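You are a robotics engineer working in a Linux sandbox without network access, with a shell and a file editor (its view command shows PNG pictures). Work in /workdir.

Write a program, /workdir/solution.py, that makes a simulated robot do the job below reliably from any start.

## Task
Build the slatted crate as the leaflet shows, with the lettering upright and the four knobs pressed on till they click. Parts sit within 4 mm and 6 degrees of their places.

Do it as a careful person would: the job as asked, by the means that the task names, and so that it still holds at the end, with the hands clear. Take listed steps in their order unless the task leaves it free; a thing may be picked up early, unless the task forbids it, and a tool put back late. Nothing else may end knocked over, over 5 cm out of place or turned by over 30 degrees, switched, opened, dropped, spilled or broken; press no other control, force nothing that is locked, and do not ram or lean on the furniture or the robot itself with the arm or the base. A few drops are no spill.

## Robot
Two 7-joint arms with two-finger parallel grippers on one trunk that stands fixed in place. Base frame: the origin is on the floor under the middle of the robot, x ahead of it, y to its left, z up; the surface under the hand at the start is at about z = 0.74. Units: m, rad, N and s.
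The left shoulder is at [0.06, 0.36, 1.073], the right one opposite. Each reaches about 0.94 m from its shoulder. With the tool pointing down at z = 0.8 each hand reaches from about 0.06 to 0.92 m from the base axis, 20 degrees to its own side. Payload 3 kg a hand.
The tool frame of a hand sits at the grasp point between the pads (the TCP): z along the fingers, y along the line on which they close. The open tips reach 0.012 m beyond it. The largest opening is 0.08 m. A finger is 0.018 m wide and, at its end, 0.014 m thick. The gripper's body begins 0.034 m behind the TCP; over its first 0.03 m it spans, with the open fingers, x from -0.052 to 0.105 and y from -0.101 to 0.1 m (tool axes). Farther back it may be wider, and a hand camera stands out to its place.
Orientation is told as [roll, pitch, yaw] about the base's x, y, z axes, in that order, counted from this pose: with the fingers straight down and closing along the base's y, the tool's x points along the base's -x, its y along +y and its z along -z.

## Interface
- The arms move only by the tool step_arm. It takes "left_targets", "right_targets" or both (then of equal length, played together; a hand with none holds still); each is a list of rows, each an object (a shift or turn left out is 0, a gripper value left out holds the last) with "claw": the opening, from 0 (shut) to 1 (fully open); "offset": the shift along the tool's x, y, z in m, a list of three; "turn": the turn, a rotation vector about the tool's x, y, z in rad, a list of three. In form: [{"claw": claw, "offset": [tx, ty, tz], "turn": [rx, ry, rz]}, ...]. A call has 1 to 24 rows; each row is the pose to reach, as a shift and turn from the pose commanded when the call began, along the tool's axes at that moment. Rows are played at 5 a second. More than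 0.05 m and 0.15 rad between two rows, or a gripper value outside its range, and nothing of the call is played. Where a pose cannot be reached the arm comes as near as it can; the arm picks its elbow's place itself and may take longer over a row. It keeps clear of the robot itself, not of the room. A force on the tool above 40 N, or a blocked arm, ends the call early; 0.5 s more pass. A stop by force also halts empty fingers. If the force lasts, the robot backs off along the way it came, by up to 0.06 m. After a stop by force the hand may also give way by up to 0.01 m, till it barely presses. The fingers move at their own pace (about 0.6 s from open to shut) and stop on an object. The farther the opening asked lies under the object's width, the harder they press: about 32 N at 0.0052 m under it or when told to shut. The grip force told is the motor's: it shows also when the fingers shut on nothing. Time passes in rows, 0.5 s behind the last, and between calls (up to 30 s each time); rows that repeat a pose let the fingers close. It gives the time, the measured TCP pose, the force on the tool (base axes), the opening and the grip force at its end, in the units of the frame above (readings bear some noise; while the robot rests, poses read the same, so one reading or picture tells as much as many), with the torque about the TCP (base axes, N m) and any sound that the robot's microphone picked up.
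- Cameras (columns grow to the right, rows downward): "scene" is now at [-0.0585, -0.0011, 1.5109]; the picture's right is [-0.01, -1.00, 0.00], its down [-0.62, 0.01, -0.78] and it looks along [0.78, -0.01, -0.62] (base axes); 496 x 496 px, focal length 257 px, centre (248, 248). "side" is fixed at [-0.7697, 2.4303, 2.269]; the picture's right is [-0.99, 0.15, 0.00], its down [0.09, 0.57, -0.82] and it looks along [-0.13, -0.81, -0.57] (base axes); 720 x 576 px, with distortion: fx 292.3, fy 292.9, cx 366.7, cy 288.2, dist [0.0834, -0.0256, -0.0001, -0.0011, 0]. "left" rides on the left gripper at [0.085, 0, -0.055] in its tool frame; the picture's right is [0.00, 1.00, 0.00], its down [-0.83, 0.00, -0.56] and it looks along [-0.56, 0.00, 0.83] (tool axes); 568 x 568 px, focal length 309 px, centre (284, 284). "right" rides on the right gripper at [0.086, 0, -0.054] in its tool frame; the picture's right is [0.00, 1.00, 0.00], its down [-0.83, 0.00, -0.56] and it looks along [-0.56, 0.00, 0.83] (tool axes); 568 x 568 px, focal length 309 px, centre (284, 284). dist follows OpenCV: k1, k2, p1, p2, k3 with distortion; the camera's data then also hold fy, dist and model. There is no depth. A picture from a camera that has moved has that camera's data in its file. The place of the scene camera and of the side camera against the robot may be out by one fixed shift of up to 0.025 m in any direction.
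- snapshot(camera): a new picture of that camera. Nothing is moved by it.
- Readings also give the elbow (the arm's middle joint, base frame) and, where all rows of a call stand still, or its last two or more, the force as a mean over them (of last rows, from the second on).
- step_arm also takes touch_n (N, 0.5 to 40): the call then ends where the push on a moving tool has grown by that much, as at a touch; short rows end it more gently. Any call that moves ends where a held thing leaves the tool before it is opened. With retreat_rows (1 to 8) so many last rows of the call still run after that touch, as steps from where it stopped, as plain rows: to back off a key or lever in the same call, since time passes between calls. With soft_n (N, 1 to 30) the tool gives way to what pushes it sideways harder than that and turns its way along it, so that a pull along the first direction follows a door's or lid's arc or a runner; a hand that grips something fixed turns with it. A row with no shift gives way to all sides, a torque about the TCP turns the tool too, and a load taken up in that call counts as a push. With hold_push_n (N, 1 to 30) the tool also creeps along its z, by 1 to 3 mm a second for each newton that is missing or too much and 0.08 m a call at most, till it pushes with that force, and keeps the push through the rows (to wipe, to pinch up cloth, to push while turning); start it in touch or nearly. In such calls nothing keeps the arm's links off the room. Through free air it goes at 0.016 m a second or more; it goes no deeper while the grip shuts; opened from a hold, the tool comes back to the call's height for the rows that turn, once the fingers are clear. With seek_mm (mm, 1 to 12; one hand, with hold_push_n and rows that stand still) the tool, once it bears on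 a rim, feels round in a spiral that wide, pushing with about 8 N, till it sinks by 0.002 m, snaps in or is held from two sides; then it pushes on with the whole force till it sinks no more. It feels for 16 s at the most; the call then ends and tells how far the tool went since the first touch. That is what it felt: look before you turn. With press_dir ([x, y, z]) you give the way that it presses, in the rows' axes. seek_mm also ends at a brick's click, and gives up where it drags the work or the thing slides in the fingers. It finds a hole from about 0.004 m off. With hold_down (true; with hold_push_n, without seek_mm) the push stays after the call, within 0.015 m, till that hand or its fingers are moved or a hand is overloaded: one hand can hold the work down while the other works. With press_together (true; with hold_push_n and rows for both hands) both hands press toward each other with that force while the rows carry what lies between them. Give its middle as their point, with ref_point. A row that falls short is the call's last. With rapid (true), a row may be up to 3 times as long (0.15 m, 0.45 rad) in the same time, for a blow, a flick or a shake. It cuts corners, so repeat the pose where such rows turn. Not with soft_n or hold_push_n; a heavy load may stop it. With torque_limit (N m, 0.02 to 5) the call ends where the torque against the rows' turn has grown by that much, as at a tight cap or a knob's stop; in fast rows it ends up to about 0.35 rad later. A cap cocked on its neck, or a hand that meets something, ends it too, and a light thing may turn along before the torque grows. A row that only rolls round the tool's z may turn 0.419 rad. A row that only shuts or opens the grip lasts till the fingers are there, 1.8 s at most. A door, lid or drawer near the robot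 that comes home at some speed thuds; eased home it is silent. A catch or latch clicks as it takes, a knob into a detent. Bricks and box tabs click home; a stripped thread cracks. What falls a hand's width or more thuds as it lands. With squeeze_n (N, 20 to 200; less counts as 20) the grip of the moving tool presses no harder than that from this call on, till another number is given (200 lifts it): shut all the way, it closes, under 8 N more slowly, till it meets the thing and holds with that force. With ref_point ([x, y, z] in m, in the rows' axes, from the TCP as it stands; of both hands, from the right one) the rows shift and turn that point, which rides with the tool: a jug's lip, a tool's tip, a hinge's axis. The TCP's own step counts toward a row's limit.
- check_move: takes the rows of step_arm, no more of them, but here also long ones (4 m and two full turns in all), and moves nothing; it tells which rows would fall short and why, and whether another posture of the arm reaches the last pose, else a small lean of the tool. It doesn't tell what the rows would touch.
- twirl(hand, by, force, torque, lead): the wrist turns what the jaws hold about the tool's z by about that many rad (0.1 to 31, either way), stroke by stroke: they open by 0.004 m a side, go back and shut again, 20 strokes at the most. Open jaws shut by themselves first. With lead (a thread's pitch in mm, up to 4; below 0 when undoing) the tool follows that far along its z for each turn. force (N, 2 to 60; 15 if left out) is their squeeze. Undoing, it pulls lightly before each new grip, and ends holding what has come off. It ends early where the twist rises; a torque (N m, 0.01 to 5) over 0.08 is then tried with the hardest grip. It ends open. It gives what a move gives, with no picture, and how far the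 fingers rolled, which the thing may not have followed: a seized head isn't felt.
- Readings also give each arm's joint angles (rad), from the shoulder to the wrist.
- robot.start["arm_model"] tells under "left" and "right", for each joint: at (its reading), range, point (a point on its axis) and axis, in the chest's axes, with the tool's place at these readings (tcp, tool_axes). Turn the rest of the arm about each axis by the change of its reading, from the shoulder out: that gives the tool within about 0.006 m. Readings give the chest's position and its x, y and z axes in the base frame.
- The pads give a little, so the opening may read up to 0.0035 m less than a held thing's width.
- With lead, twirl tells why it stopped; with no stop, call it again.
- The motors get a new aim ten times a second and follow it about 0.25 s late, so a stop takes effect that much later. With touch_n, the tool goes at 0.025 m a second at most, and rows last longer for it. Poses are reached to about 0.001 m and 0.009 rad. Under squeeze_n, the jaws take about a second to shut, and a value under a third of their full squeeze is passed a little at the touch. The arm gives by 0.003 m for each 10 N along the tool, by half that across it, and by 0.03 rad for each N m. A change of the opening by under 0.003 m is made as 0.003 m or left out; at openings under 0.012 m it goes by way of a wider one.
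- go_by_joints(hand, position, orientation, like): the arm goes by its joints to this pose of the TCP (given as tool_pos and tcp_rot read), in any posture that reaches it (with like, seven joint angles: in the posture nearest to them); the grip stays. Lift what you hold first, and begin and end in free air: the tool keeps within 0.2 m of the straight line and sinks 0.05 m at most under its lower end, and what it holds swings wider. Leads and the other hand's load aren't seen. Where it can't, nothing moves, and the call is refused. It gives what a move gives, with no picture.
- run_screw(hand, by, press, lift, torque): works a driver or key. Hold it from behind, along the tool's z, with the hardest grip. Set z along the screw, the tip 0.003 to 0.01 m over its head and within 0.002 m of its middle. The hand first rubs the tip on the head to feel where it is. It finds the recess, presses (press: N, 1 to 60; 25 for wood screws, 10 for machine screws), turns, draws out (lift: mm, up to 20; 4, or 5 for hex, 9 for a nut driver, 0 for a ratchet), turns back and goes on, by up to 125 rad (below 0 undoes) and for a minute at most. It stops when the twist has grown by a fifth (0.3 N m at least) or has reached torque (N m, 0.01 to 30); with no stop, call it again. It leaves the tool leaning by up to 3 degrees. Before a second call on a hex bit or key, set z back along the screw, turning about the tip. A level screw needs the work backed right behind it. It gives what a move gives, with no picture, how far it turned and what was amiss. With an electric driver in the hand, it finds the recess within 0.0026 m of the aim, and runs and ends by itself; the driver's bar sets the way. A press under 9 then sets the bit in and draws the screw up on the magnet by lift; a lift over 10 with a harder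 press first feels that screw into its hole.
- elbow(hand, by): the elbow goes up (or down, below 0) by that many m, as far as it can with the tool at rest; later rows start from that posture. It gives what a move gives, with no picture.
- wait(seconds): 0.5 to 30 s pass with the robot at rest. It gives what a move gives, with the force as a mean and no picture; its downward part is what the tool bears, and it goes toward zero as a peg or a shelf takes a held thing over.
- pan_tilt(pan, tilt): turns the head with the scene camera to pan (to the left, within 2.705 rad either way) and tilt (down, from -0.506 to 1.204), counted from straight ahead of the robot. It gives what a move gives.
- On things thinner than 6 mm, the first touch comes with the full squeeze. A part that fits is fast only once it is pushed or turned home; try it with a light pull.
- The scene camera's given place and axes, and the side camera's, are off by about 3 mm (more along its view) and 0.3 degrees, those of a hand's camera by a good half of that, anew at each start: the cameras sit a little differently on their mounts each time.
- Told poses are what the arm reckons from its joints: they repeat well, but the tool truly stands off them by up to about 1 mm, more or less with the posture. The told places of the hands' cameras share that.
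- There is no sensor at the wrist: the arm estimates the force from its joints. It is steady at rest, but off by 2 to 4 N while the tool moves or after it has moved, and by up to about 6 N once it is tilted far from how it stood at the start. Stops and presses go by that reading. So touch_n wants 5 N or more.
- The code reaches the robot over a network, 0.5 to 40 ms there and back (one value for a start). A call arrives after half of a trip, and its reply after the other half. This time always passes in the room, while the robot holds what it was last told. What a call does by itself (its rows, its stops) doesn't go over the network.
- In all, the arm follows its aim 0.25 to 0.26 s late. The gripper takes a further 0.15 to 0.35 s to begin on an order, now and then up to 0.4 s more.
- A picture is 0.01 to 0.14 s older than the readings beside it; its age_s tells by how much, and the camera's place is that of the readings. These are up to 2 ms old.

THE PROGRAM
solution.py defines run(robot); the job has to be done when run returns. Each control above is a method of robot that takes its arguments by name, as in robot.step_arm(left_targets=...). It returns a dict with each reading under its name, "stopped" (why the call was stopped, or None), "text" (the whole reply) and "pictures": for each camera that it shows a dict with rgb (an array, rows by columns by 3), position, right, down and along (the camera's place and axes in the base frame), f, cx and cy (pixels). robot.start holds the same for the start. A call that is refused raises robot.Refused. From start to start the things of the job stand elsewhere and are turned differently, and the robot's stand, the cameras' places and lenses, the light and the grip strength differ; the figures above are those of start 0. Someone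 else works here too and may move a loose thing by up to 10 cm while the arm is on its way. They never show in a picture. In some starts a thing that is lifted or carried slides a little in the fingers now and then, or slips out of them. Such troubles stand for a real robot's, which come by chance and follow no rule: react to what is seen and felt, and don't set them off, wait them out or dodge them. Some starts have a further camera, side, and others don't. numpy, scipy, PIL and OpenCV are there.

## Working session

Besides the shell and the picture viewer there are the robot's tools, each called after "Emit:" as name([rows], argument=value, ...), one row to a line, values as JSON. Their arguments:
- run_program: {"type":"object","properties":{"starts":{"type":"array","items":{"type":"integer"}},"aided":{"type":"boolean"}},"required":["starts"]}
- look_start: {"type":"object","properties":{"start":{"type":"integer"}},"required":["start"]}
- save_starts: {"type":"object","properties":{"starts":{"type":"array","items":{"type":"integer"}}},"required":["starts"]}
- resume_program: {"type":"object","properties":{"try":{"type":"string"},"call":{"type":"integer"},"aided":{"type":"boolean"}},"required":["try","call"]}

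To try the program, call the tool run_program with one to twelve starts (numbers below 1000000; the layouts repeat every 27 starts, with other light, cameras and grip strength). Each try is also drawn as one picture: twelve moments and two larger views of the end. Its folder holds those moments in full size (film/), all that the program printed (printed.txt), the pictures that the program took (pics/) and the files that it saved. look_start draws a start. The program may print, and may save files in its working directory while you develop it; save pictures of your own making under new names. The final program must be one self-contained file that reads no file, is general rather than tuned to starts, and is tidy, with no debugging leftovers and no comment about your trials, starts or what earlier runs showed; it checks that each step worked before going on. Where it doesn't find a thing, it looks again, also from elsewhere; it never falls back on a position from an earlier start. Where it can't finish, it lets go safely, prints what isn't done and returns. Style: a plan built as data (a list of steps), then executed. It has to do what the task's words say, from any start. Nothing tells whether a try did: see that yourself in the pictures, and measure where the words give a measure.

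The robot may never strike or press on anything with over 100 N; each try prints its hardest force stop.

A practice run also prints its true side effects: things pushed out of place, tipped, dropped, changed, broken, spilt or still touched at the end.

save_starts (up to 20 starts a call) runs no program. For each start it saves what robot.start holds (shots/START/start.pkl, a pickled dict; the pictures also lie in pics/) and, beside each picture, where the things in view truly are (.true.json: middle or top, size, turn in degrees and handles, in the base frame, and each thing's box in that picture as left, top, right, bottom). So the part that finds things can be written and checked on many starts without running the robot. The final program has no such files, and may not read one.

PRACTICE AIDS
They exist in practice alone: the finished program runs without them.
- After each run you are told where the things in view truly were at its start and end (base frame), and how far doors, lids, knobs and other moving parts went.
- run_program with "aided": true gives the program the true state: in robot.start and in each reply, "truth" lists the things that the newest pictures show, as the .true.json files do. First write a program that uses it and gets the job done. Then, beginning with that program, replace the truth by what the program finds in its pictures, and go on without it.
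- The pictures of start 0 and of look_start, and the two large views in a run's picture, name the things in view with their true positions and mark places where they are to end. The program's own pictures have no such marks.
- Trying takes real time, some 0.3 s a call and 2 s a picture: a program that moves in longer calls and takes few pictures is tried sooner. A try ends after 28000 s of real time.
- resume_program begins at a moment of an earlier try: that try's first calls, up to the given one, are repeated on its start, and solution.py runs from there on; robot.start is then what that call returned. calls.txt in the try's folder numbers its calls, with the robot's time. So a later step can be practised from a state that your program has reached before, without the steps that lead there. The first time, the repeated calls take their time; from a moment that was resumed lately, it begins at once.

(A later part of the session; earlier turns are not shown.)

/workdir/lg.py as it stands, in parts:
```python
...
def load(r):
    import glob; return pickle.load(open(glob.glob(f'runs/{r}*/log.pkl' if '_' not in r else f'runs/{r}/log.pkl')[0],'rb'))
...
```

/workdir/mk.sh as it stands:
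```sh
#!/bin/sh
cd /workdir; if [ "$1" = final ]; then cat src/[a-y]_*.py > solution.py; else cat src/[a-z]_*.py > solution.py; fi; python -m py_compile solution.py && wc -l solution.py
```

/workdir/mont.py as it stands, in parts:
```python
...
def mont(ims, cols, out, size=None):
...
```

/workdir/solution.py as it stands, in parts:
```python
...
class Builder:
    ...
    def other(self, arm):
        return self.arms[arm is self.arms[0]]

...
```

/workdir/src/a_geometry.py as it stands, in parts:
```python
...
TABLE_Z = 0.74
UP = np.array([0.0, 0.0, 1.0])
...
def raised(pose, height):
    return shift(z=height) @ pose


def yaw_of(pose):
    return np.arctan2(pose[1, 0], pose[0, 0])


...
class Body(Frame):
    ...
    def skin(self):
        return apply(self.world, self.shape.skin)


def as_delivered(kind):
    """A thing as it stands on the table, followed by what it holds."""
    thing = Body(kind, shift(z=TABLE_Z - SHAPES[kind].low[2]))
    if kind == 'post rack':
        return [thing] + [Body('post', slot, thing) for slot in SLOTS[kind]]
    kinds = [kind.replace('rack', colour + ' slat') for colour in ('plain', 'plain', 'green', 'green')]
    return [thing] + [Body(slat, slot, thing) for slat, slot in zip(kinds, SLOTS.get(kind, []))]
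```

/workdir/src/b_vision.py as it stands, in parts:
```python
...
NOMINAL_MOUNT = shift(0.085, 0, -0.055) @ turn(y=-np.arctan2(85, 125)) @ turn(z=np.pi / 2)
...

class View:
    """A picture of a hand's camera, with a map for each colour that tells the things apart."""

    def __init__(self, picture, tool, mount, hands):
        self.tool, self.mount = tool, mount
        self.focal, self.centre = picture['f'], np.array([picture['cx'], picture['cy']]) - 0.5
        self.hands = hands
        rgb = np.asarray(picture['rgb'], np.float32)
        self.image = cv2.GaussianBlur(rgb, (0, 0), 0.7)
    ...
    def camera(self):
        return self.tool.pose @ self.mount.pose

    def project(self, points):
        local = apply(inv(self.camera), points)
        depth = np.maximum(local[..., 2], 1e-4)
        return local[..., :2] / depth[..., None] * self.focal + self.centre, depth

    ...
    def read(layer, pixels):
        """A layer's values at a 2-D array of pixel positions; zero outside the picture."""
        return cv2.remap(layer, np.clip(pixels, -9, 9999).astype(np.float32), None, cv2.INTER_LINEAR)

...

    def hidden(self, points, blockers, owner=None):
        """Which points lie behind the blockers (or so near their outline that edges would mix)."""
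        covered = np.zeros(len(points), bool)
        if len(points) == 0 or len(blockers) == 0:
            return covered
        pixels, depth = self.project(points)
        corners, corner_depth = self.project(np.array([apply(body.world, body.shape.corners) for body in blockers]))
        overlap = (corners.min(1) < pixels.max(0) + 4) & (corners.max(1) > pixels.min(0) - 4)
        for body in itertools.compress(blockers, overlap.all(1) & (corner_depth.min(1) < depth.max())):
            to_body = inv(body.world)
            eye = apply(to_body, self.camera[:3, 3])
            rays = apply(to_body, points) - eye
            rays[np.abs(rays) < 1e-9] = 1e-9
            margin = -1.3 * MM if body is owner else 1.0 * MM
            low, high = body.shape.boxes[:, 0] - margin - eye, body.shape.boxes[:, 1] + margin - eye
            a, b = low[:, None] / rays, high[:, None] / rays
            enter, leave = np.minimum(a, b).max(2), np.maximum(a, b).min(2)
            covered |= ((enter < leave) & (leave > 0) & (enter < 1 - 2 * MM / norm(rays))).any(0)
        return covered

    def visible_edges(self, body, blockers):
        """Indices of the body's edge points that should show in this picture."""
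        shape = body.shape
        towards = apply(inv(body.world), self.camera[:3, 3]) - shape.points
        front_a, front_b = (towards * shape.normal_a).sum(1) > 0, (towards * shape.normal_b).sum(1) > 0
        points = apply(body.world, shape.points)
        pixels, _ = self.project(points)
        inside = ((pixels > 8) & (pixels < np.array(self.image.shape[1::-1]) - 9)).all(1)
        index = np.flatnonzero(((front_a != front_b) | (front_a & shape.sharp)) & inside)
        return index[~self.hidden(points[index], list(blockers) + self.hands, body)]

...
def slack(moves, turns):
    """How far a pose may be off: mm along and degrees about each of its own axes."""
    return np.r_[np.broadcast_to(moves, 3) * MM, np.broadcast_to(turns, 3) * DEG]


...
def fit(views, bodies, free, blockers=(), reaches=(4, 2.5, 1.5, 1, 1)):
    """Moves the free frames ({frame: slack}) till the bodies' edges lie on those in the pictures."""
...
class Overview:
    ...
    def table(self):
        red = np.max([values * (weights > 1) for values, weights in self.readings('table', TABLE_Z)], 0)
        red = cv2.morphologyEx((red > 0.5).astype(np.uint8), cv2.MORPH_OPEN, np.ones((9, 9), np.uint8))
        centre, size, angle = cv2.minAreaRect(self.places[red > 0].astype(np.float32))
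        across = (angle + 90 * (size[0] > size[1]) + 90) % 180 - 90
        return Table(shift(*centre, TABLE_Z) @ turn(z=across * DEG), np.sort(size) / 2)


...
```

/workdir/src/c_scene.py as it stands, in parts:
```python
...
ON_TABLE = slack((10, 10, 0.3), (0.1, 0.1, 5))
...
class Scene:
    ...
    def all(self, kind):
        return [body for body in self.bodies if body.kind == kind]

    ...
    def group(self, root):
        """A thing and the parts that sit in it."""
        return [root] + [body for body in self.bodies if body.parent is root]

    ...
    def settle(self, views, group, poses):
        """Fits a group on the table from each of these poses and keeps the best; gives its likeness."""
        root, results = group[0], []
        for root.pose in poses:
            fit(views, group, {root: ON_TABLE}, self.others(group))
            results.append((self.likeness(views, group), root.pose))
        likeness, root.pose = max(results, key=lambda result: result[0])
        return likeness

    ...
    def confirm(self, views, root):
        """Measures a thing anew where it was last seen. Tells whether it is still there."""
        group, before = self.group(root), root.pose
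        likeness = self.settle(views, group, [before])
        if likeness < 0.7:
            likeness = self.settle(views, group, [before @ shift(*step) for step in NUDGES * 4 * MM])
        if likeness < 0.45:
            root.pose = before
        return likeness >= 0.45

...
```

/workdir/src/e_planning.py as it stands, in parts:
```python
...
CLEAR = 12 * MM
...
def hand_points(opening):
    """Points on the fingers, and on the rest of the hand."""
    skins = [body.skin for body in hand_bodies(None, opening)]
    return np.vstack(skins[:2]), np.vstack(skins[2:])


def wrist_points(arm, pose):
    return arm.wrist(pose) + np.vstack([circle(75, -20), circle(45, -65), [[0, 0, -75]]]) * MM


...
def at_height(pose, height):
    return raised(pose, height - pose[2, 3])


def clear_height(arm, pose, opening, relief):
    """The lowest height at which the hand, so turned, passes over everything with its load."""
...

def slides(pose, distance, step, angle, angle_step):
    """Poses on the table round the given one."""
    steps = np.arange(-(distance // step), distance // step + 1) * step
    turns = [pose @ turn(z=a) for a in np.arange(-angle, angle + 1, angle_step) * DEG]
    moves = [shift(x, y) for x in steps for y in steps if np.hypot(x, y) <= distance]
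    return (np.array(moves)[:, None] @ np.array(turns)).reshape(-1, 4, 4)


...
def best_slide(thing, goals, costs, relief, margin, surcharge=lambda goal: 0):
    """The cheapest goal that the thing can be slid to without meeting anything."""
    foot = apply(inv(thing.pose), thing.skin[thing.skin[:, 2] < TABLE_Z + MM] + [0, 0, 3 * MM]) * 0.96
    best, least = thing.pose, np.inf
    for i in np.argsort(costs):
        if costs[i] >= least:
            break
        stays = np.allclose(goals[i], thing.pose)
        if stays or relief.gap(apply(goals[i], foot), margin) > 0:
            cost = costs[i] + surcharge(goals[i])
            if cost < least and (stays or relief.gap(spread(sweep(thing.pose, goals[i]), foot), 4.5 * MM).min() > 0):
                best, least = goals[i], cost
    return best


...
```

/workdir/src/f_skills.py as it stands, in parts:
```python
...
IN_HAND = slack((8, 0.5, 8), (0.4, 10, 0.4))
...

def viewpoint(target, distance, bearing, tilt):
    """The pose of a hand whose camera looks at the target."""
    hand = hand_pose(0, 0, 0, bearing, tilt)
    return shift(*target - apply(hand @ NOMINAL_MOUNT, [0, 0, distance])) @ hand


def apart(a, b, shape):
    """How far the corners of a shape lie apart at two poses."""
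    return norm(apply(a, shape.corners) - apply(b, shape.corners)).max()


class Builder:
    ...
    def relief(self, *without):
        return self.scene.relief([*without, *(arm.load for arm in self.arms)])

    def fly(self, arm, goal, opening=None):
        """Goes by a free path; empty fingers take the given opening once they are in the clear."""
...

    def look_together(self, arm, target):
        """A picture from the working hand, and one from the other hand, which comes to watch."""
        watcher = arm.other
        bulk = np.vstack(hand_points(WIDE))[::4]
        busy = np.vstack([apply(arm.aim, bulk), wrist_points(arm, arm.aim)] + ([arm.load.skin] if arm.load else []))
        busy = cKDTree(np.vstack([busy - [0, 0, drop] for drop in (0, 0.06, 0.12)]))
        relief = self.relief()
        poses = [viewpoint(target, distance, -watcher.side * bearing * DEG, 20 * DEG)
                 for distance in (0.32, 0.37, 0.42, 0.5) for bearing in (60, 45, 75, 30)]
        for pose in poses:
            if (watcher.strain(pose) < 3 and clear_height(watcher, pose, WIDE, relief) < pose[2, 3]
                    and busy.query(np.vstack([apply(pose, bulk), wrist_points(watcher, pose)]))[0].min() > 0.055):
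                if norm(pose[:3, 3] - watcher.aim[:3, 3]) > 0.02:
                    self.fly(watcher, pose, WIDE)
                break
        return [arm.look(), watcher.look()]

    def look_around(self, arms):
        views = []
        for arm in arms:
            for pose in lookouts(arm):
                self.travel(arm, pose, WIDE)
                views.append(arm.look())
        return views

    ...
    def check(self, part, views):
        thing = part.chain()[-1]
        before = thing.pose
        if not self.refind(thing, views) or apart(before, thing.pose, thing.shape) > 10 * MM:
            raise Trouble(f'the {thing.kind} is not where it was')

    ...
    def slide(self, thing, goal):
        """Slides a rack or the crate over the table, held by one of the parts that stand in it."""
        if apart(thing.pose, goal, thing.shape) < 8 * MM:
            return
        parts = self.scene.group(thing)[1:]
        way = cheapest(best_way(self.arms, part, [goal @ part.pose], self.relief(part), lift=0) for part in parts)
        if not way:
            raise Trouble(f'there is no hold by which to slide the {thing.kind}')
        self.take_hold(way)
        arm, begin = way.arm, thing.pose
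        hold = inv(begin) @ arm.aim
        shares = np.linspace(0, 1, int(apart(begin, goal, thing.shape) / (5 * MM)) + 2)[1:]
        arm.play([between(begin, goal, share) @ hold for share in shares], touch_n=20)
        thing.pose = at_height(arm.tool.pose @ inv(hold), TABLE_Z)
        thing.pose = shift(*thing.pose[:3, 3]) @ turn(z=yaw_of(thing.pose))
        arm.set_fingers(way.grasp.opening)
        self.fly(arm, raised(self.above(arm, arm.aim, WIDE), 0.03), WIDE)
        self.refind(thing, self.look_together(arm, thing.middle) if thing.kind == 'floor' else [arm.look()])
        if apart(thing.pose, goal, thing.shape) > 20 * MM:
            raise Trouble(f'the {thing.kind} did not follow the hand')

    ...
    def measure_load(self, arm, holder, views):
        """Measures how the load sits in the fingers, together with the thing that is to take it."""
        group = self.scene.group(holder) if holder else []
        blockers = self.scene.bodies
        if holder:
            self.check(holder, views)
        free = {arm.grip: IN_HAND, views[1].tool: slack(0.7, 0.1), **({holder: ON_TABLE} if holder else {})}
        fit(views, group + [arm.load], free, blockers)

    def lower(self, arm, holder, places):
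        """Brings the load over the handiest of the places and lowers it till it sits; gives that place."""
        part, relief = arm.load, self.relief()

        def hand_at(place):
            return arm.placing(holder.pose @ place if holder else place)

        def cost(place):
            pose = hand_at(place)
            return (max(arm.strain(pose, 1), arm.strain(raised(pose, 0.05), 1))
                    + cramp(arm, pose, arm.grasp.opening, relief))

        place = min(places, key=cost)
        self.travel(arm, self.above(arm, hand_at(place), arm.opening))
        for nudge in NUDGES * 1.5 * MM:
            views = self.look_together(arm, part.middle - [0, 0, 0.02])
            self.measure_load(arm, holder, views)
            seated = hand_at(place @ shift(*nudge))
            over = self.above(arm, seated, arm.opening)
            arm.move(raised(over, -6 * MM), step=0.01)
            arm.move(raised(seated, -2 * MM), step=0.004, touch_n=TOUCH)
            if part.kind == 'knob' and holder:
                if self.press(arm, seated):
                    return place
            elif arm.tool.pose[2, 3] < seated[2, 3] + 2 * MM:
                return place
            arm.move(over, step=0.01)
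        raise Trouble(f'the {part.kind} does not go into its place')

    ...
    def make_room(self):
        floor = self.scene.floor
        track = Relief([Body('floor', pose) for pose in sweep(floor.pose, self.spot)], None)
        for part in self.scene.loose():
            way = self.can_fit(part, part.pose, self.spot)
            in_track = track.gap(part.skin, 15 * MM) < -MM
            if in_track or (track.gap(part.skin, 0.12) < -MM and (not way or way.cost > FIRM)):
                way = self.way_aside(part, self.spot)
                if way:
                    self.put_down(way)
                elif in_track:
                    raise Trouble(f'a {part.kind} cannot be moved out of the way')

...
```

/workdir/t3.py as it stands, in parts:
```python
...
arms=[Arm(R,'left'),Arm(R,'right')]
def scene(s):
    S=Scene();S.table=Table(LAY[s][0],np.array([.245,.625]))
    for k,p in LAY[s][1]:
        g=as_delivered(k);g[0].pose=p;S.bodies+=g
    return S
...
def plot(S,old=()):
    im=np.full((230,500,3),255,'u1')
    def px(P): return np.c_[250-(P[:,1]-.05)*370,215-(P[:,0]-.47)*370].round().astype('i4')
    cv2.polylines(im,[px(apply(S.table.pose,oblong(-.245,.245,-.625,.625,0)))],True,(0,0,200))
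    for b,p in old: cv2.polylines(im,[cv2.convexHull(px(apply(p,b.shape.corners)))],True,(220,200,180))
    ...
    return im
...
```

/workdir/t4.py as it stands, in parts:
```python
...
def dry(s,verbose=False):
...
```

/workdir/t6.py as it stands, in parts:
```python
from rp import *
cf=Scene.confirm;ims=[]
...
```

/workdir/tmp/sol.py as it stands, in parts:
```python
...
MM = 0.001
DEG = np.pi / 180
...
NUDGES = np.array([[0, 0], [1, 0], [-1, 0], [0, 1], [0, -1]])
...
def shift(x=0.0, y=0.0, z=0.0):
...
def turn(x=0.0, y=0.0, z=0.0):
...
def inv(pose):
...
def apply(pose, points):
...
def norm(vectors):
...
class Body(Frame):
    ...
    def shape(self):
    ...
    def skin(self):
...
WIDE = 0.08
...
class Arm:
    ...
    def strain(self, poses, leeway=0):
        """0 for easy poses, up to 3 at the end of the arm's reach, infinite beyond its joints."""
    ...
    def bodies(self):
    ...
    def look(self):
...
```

View /workdir/tmp/a.png

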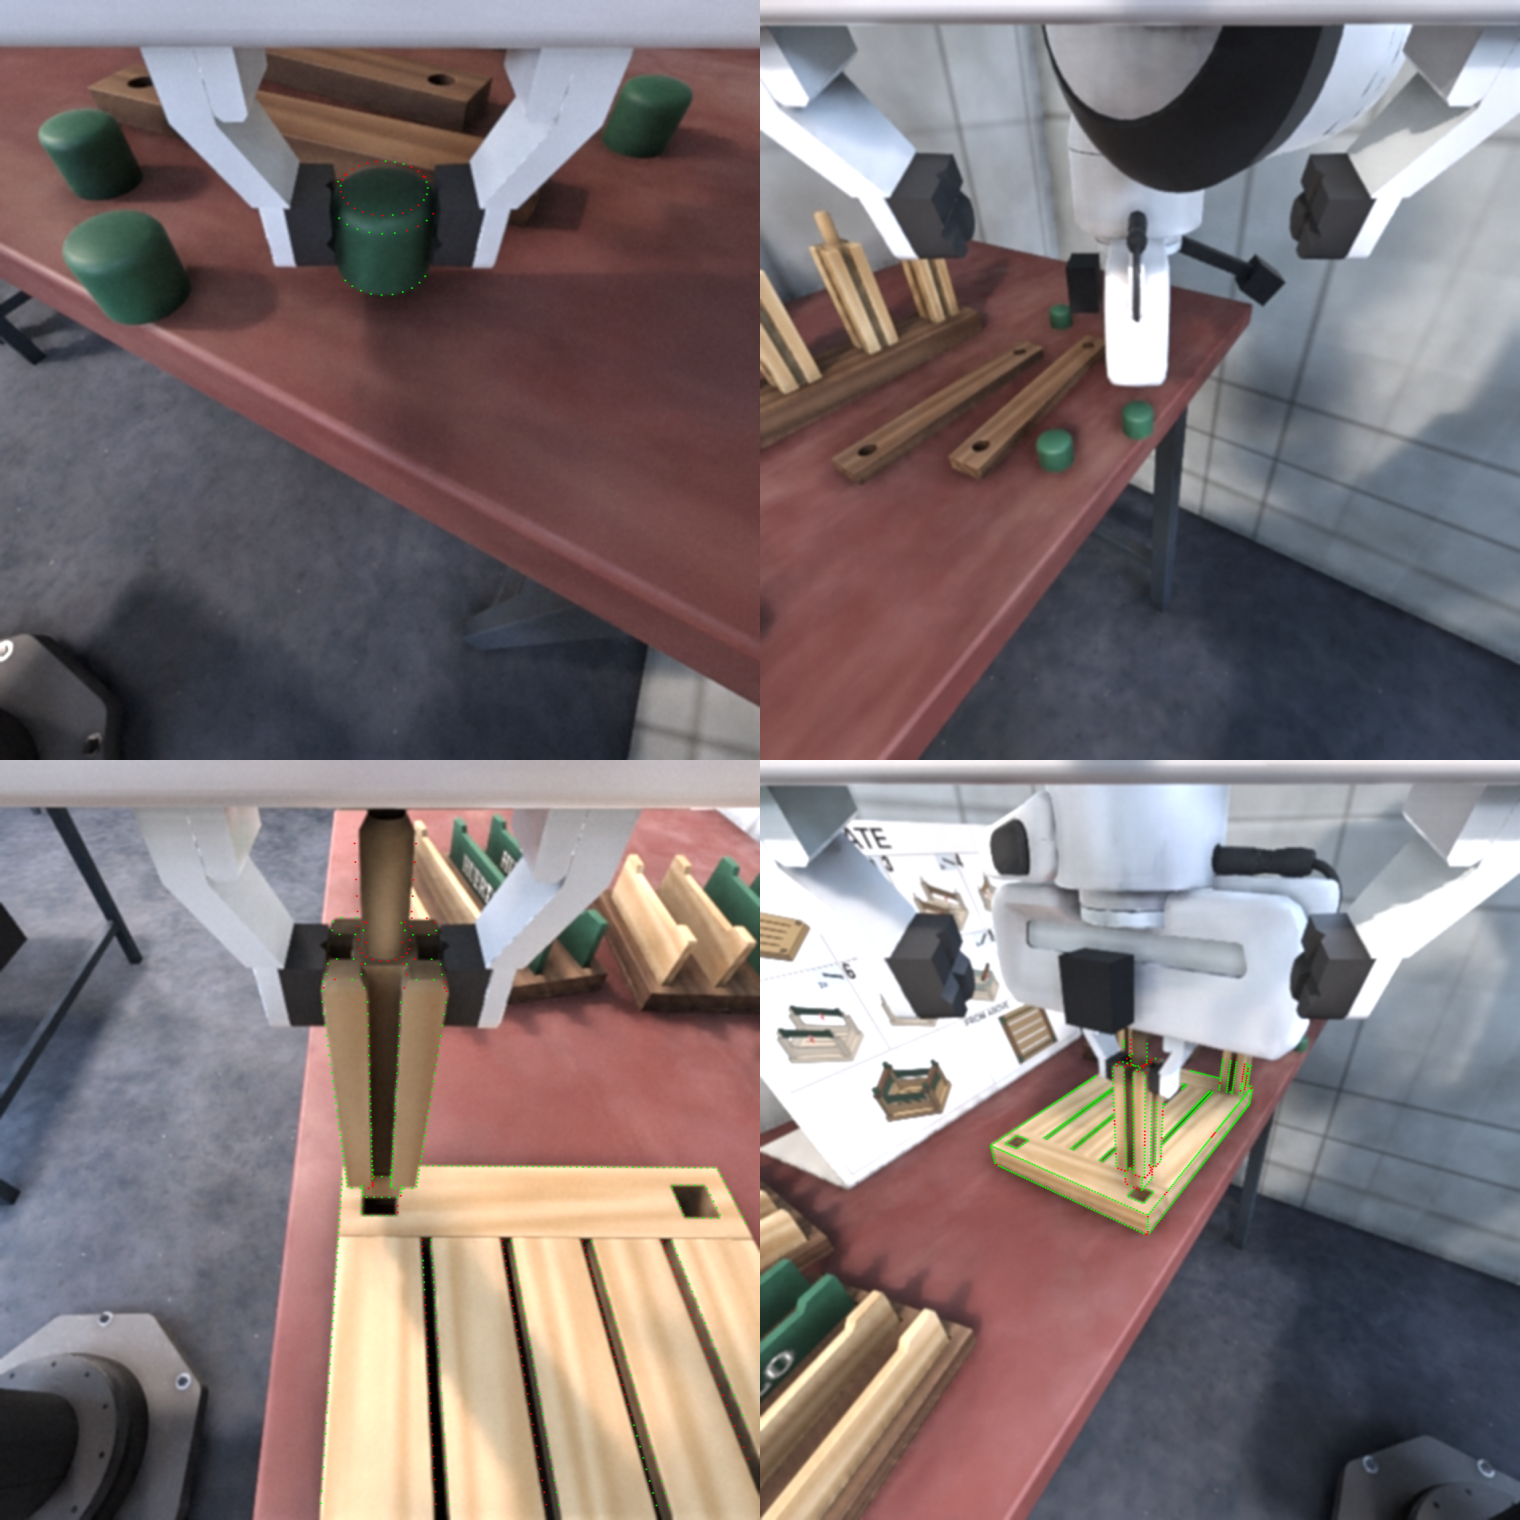

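```bash
cd /workdir && python - <<'E'
s=open('/workdir/src/b_vision.py').read()
a=s.index('    def hidden(');b=s.index('    def visible_edges')
s=s[:a]+'''    def hidden(self, points, blockers, owner=None):
        if len(points) == 0 or len(blockers) == 0:
            return np.zeros(len(points), bool)
        pixels, depth = self.project(points)
        corners, corner_depth = self.project(np.array([apply(body.world, body.shape.corners) for body in blockers]))
        overlap = (corners.min(1) < pixels.max(0) + 4) & (corners.max(1) > pixels.min(0) - 4)
        near = itertools.compress(blockers, overlap.all(1) & (corner_depth.min(1) < depth.max()))
        return out_of_sight(self.camera[:3, 3], points, near, owner)

'''+s[b:]
s=s.replace('''class View:''','''def out_of_sight(camera, points, blockers, owner=None):
    """Which points lie behind the blockers, or so near their outline that edges would mix."""
    covered = np.zeros(len(points), bool)
    for body in blockers:
        to_body = inv(body.world)
        eye = apply(to_body, camera)
        rays = apply(to_body, points) - eye
        rays[np.abs(rays) < 1e-9] = 1e-9
        margin = -1.3 * MM if body is owner else 1.0 * MM
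        low, high = body.shape.boxes[:, 0] - margin - eye, body.shape.boxes[:, 1] + margin - eye
        a, b = low[:, None] / rays, high[:, None] / rays
        enter, leave = np.minimum(a, b).max(2), np.maximum(a, b).min(2)
        covered |= ((enter < leave) & (leave > 0) & (enter < 1 - 2 * MM / norm(rays))).any(0)
    return covered


class View:''')
open('/workdir/src/b_vision.py','w').write(s)
s=open('/workdir/src/f_skills.py').read()
a=s.index('    def look_together');b=s.index('    def look_around')
s=s[:a]+'''    def look_together(self, arm, part):
        """A picture from the working hand, and one from the other hand, which comes to watch the part."""
        pose = watching_pose(arm.other, part, self.relief())
        if pose is not None and norm(pose[:3, 3] - arm.other.aim[:3, 3]) > 0.02:
            self.fly(arm.other, pose, WIDE)
        return [arm.look(), arm.other.look()]

'''+s[b:]
a=s.index('def viewpoint');b=s.index('def apart')
vp=s[a:b];s=s[:a]+s[b:]
s=s.replace("self.look_together(arm, thing.middle)","self.look_together(arm, thing)")
s=s.replace("views = self.look_together(arm, part.middle - [0, 0, 0.02])","views = self.look_together(arm, part) if holder else [arm.look()]")
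s=s.replace("""        group = self.scene.group(holder) if holder else []
        blockers = self.scene.bodies
        if holder:
            self.check(holder, views)
        free = {arm.grip: IN_HAND, views[1].tool: slack(0.7, 0.1), **({holder: ON_TABLE} if holder else {})}
        fit(views, group + [arm.load], free, blockers)
""","""        bodies, free = [arm.load], {arm.grip: IN_HAND}
        if holder:
            self.check(holder, views)
            bodies += self.scene.group(holder)
            free.update({holder: ON_TABLE, views[1].tool: slack(0.7, 0.1)})
        fit(views, bodies, free, self.scene.bodies)
""")
open('/workdir/src/f_skills.py','w').write(s)
s=open('/workdir/src/e_planning.py').read()
s=s.replace('def slides(',vp+'''def watching_pose(watcher, part, relief):
    """Where a hand's camera sees most of the part, out of the other hand's way down."""
    def bulk(arm, pose):
        return np.vstack([apply(pose, np.vstack(hand_points(WIDE))[::4]), wrist_points(arm, pose)])

    busy = np.vstack([bulk(watcher.other, watcher.other.aim), part.skin])
    busy = cKDTree(np.vstack([busy - [0, 0, drop] for drop in (0, 0.06, 0.12)]))
    scores = []
    for distance, bearing, tilt in itertools.product((0.32, 0.37, 0.43, 0.5), (30, 45, 60, 75, 90), (20, 32)):
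        pose = viewpoint(part.middle - [0, 0, 0.02], distance, -watcher.side * bearing * DEG, tilt * DEG)
        if (watcher.strain(pose) < 2 and clear_height(watcher, pose, WIDE, relief) < pose[2, 3]
                and busy.query(bulk(watcher, pose))[0].min() > 0.055):
            unseen = out_of_sight(apply(pose, NOMINAL_MOUNT[:3, 3]), part.skin[::3], watcher.other.bodies()).mean()
            scores.append((unseen + 1.5 * distance + abs(bearing - 60) / 300 + tilt / 200, pose))
    return min(scores, key=lambda score: score[0], default=(0, None))[1]


def slides(''')
open('/workdir/src/e_planning.py','w').write(s)
s=open('/workdir/src/c_scene.py').read()
s=s.replace("""        if likeness < 0.7:
            likeness = self.settle(views, group, [before @ shift(*step) for step in NUDGES * 4 * MM])
""","""        for distance, angle in ((3 * MM, 0), (5 * MM, 2 * DEG), (5 * MM, -2 * DEG), (2 * MM, 0)):
            if likeness < 0.72:
                likeness = self.settle(views, group, [root.pose] + [root.pose @ shift(*step) @ turn(z=angle)
                                                                    for step in NUDGES * distance])
""")
open('/workdir/src/c_scene.py','w').write(s)
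s=open('t3.py').read()
s=s.replace("def scene(s):\n","def scene(s):\n    F=[f for f in sorted(glob.glob('tmp/sv_*.pkl')) if int(f.split('start')[1][:-4])%27==s]\n    if F: return pickle.load(open(F[-1],'rb'))[0]\n")
open('t3.py','w').write(s)
E
python t6.py 011_start5 >/dev/null; cat > t7.py <<'E'
from t4 import *
ims=[]
for s in map(int,sys.argv[1:]):
    B=dry(s);ims.append(cv2.resize(plot(B.scene,[(B.scene.floor,B.spot)]),None,fx=1.5,fy=1.5))
mont(ims,2,'tmp/a.png')
E
python t7.py 5
```

```text
5 FAIL make room for the crate: a bar cannot be moved out of the way | calls 0 rows 0 t2
```

View /workdir/tmp/a.png

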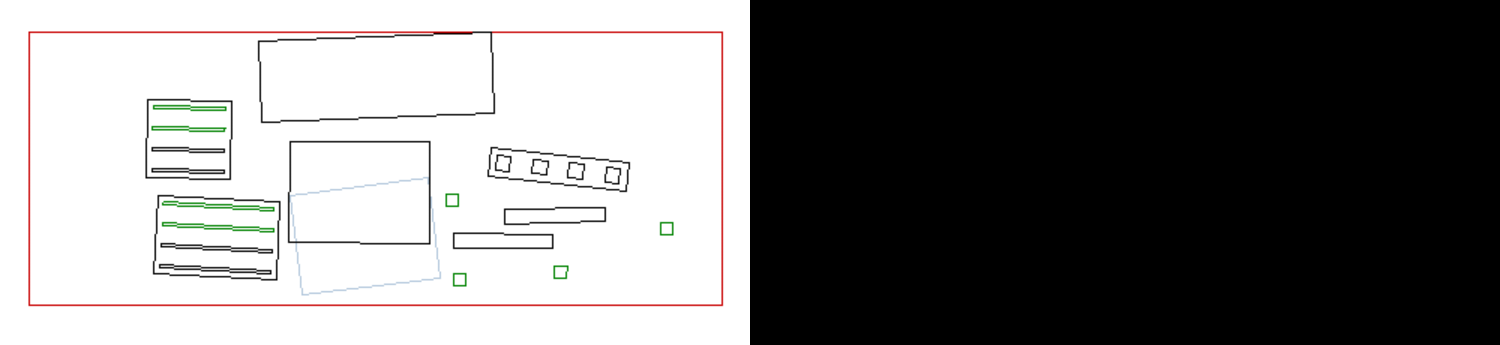

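```bash
cd /workdir && python - <<'E'
import pickle,sys
sys.path.insert(0,'tmp')
S=pickle.load(open('tmp/sv_011_start5.pkl','rb'))[0];print([(b.kind,round((b.skin[:,2].min()-.74)*1e3,1)) for b in S.bodies if b.parent is None])
s=open('/workdir/src/a_geometry.py').read()
s=s.replace('''        return apply(self.world, self.shape.skin)
''','''        return apply(self.world, self.shape.skin)

    def levelled(self, pose):
        """The pose nearest to the given one in which the body rests on the table."""
        rising = pose[2, :3]
        axis = pose[:3, np.argmax(np.abs(rising))] * np.sign(rising[np.argmax(np.abs(rising))])
        pose = shift(*pose[:3, 3]) @ turn(*np.cross(axis, UP)) @ shift(*-pose[:3, 3]) @ pose
        return raised(pose, TABLE_Z - apply(pose, self.shape.corners)[:, 2].min())
''')
open('/workdir/src/a_geometry.py','w').write(s)
s=open('/workdir/src/c_scene.py').read()
s=s.replace("for root.pose in poses:","for root.pose in map(root.levelled, poses):")
open('/workdir/src/c_scene.py','w').write(s)
s=open('/workdir/src/e_planning.py').read()
s=s.replace("    foot = apply(inv(thing.pose), thing.skin[thing.skin[:, 2] < TABLE_Z + MM] + [0, 0, 3 * MM]) * 0.96","    foot = apply(inv(thing.pose), thing.skin[thing.skin[:, 2] < TABLE_Z + 3 * MM] + [0, 0, 4 * MM]) * 0.96")
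open('/workdir/src/e_planning.py','w').write(s)
s=open('/workdir/src/f_skills.py').read()
s=s.replace("15 * MM) < -MM","15 * MM) < -CLEAR").replace("0.12) < -MM","0.12) < -CLEAR")
s=s.replace("""        thing.pose = at_height(arm.tool.pose @ inv(hold), TABLE_Z)
        thing.pose = shift(*thing.pose[:3, 3]) @ turn(z=yaw_of(thing.pose))
""","""        thing.pose = thing.levelled(arm.tool.pose @ inv(hold))
""")
open('/workdir/src/f_skills.py','w').write(s)
E
python t4.py 5 8; sh mk.sh
```

```text
[('floor', np.float64(-1.4)), ('leaflet', np.float64(0.4)), ('post rack', np.float64(-1.0)), ('long rack', np.float64(-1.1)), ('short rack', np.float64(-0.9)), ('bar', np.float64(-1.1)), ('bar', np.float64(-1.3)), ('knob', np.float64(-0.2)), ('knob', np.float64(-0.5)), ('knob', np.float64(-0.6)), ('knob', np.float64(-0.6))]
5 [f -80,-10,7°] FAIL fit long plain slat 2: the right hand has no free way | calls 82 rows 595 t3
8 >k [f -70,-30,7°] [s -16,0,24°] | calls 268 rows 2031 t7
1488 solution.py
```

Emit:
run_program(starts=[5,8], aided=true)

```text
start 5: the program ran to its end; ended at 372 s after 189 calls; force stops 0; side effects: none; picture: runs/012_start5/film.png
truly, at the start (base frame, m): slatted crate floor middle [0.705, 0.078, 0.752], turned -91.0 degrees; corner post middle [0.757, -0.181, 0.81], turned -96.0 degrees; corner post middle [0.75, -0.246, 0.81], turned -96.0 degrees; corner post middle [0.743, -0.312, 0.81], turned -96.0 degrees; corner post middle [0.736, -0.378, 0.81], turned -96.0 degrees; long plain slat middle [0.566, 0.339, 0.766], turned -93.0 degrees; long plain slat middle [0.604, 0.337, 0.766], turned -93.0 degrees; long green slat middle [0.642, 0.334, 0.766], turned -93.0 degrees; long green slat middle [0.68, 0.332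, 0.766], turned -93.0 degrees; short plain slat middle [0.743, 0.388, 0.766], turned -91.0 degrees; short plain slat middle [0.781, 0.387, 0.766], turned -91.0 degrees; short green slat middle [0.819, 0.386, 0.766], turned -91.0 degrees; short green slat middle [0.857, 0.386, 0.766], turned -91.0 degrees; carrying bar middle [0.662, -0.273, 0.746], turned -89.0 degrees; carrying bar middle [0.617, -0.18, 0.746], turned 90.0 degrees; post knob middle [0.691, -0.089, 0.75], turned -88.0 degrees
truly, at the end (base frame, m): slatted crate floor middle [0.631, 0.066, 0.752], turned -86.0 degrees; corner post middle [0.567, -0.047, 0.81], turned -86.0 degrees; corner post middle [0.713, -0.036, 0.81], turned -86.0 degrees; corner post middle [0.55, 0.168, 0.81], turned -85.0 degrees; corner post middle [0.696, 0.18, 0.81], turned 4.0 degrees; long plain slat middle [0.559, 0.06, 0.786], turned -86.0 degrees; long plain slat middle [0.705, 0.072, 0.786], turned -85.0 degrees; long green slat middle [0.643, 0.334, 0.766], turned -93.0 degrees; long green slat middle [0.678, 0.333, 0.766], turned -93.0 degrees; short plain slat middle [0.639, -0.042, 0.786], turned 4.0 degrees; short plain slat middle [0.623, 0.174, 0.786], turned 4.0 degrees; short green slat middle [0.808, 0.383, 0.766], turned -99.0 degrees; short green slat middle [0.848, 0.377, 0.766], turned -99.0 degrees; carrying bar middle [0.662, -0.273, 0.746], turned -89.0 degrees; carrying bar middle [0.617, -0.18, 0.746], turned 90.0 degrees; post knob middle [0.691, -0.089, 0.75], turned -88.0 degrees
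fit long green slat 1: the long rack is not where it was
fit long green slat 1: the long rack is not where it was
fit long green slat 1: the long rack is not where it was
Not done: fit long green slat 1, fit long green slat 2, fit short green slat 1, fit short green slat 2, fit bar 1, fit bar 2, fit knob 1, fit knob 2, fit knob 3, fit knob 4, take the hands away

start 8: the program ran to its end; ended at 480 s after 261 calls; force stops 0; side effects: none; picture: runs/012_start8/film.png
truly, at the start (base frame, m): slatted crate floor middle [0.687, 0.037, 0.752], turned -96.0 degrees; corner post middle [0.765, -0.14, 0.81], turned -92.0 degrees; corner post middle [0.763, -0.206, 0.81], turned -92.0 degrees; corner post middle [0.761, -0.272, 0.81], turned -92.0 degrees; corner post middle [0.759, -0.338, 0.81], turned -92.0 degrees; long plain slat middle [0.578, 0.387, 0.766], turned -78.0 degrees; long plain slat middle [0.616, 0.394, 0.766], turned -78.0 degrees; long green slat middle [0.653, 0.402, 0.766], turned -78.0 degrees; long green slat middle [0.69, 0.41, 0.766], turned -78.0 degrees; short plain slat middle [0.765, 0.355, 0.766], turned -93.0 degrees; short plain slat middle [0.802, 0.353, 0.766], turned -93.0 degrees; short green slat middle [0.84, 0.35, 0.766], turned -93.0 degrees; short green slat middle [0.878, 0.348, 0.766], turned -93.0 degrees; carrying bar middle [0.657, -0.267, 0.746], turned -90.0 degrees; carrying bar middle [0.601, -0.308, 0.746], turned 96.0 degrees; post knob middle [0.549, -0.26, 0.75], turned 107.0 degrees
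truly, at the end (base frame, m): slatted crate floor middle [0.624, 0.011, 0.752], turned -91.0 degrees; corner post middle [0.694, -0.099, 0.81], turned -91.0 degrees; corner post middle [0.548, -0.096, 0.81], turned -91.0 degrees; corner post middle [0.553, 0.12, 0.81], turned -91.0 degrees; corner post middle [0.699, 0.117, 0.81], turned -90.0 degrees; long plain slat middle [0.55, 0.012, 0.786], turned -91.0 degrees; long plain slat middle [0.697, 0.01, 0.786], turned -91.0 degrees; long green slat middle [0.643, 0.401, 0.766], turned -81.0 degrees; long green slat middle [0.68, 0.406, 0.766], turned -81.0 degrees; short plain slat middle [0.621, -0.097, 0.786], turned -1.0 degrees; short plain slat middle [0.625, 0.119, 0.786], turned -2.0 degrees; short green slat middle [0.824, 0.364, 0.766], turned -69.0 degrees; short green slat middle [0.859, 0.377, 0.766], turned -69.0 degrees; carrying bar middle [0.657, -0.267, 0.746], turned -90.0 degrees; carrying bar middle [0.601, -0.308, 0.746], turned 96.0 degrees; post knob middle [0.549, -0.26, 0.75], turned 107.0 degrees
fit long green slat 1: the long rack is not where it was
fit long green slat 1: the long rack is not where it was
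fit long green slat 1: the long rack is not where it was
Not done: fit long green slat 1, fit long green slat 2, fit short green slat 1, fit short green slat 2, fit bar 1, fit bar 2, fit knob 1, fit knob 2, fit knob 3, fit knob 4, take the hands away
```

```bash
cd /workdir && python t6.py 012_start5 156 | tail -22
```

```text
50 floor True L0.77 e 0.72 0.86 c 1.00 0.99 [ 0.5 -0.2 -0.6]
53 post rack True L0.59 e 0.64 c 0.88 1.00 1.00 -1.00 [ 1.3  0.8 -0.2]
61 floor True L0.92 e 0.92 0.93 c 1.00 1.00 [ 0.8  0.6 -0.4]
61   load [-1.1  0.   1. ] [0.  0.2 0.3] L0.79 [ 0.2  0.5 -0.6] [ 0.9  1.3 -0.6]
68 post rack True L0.60 e 0.63 c 0.93 1.00 1.00 [ 1.1  0.6 -0.4]
76 floor True L0.77 e 0.70 0.90 c 1.00 1.00 -1.00 [1.1 0.8 0.1]
76   load [0.7 0.1 0.4] [-0.5 -0.  -0.1] L0.77 [-0.3  0.9 -0. ] [0.7 1.7 0.4]
84 post rack True L0.77 e 0.80 c 0.96 1.00 [0.7 0.5 0. ]
93 floor True L0.91 e 0.93 0.90 c 1.00 0.99 1.00 1.00 [ 0.3 -0.7 -0.5]
93   load [ 0.  -0.1  0.3] [-0.   0.3  0.2] L0.71 [-0.1  0.5  0.5] [ 0.6  0.3 -0.7]
102 long rack True L0.78 e 0.96 c 0.75 1.00 1.00 0.86 0.87 [ 0.5  0.5 -0.5]
110 floor True L0.73 e 0.68 0.78 c 1.00 1.00 0.99 1.00 1.00 [-0.1  1.7  0.4]
110   load [ 0.6  0.3 -0.2] [-0.  -0.2  0. ] L0.80 [ 0.3 -0.8  0.4] [ 0.7 -0.2 -0.4]
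119 long rack True L0.82 e 0.95 c 0.91 1.00 0.90 0.82 [-0.4  0.2 -0.4]
127 floor True L0.72 e 0.77 0.67 c 1.00 1.00 0.99 1.00 1.00 1.00 [-0.4  0.2  0. ]
127   load [0.9 0.3 0.2] [-0.   0.1  0. ] L0.84 [ 0.7 -0.5 -0.9] [ 0.9  0.1 -0.1]
136 short rack True L0.85 e 0.95 c 0.82 1.00 1.00 1.00 1.00 [ 0.3 -0.1 -0.6]
144 short rack True L0.52 e 0.62 c 0.76 0.95 0.98 0.92 1.00 [-0.3  0.6  0.1]
146 short rack True L0.53 e 0.68 c 0.70 0.82 0.93 0.77 1.00 [0.  0.6 0.1]
154 floor True L0.70 e 0.67 0.75 c 1.00 0.99 0.99 1.00 1.00 1.00 1.00 [-0.2  0.8  0. ]
154   load [-0.1  0.4 -0.1] [-0.  -0.1  0.1] L0.79 [0.2 0.5 0.6] [0.9 1.1 0.1]
end of log
```

```bash
cd /workdir && python t6.py 012_start5 110 146 180 181| tail -5
```

```text
170 floor True L0.68 e 0.73 0.60 c 1.00 0.99 1.00 0.98 1.00 1.00 1.00 1.00 [-0.4  0.2  0.1]
170   load [ 1.5  0.4 -0.3] [ 0.2  0.3 -0.2] L0.83 [-0.7  0.4  0.8] [0.  0.6 0.3]
179 long rack False L0.31 e 0.60 c 0.37 0.92 0.68 [ 2.6 -0.8 -0.4]
fit long green slat 1: the long rack is not where it was
end of log
```

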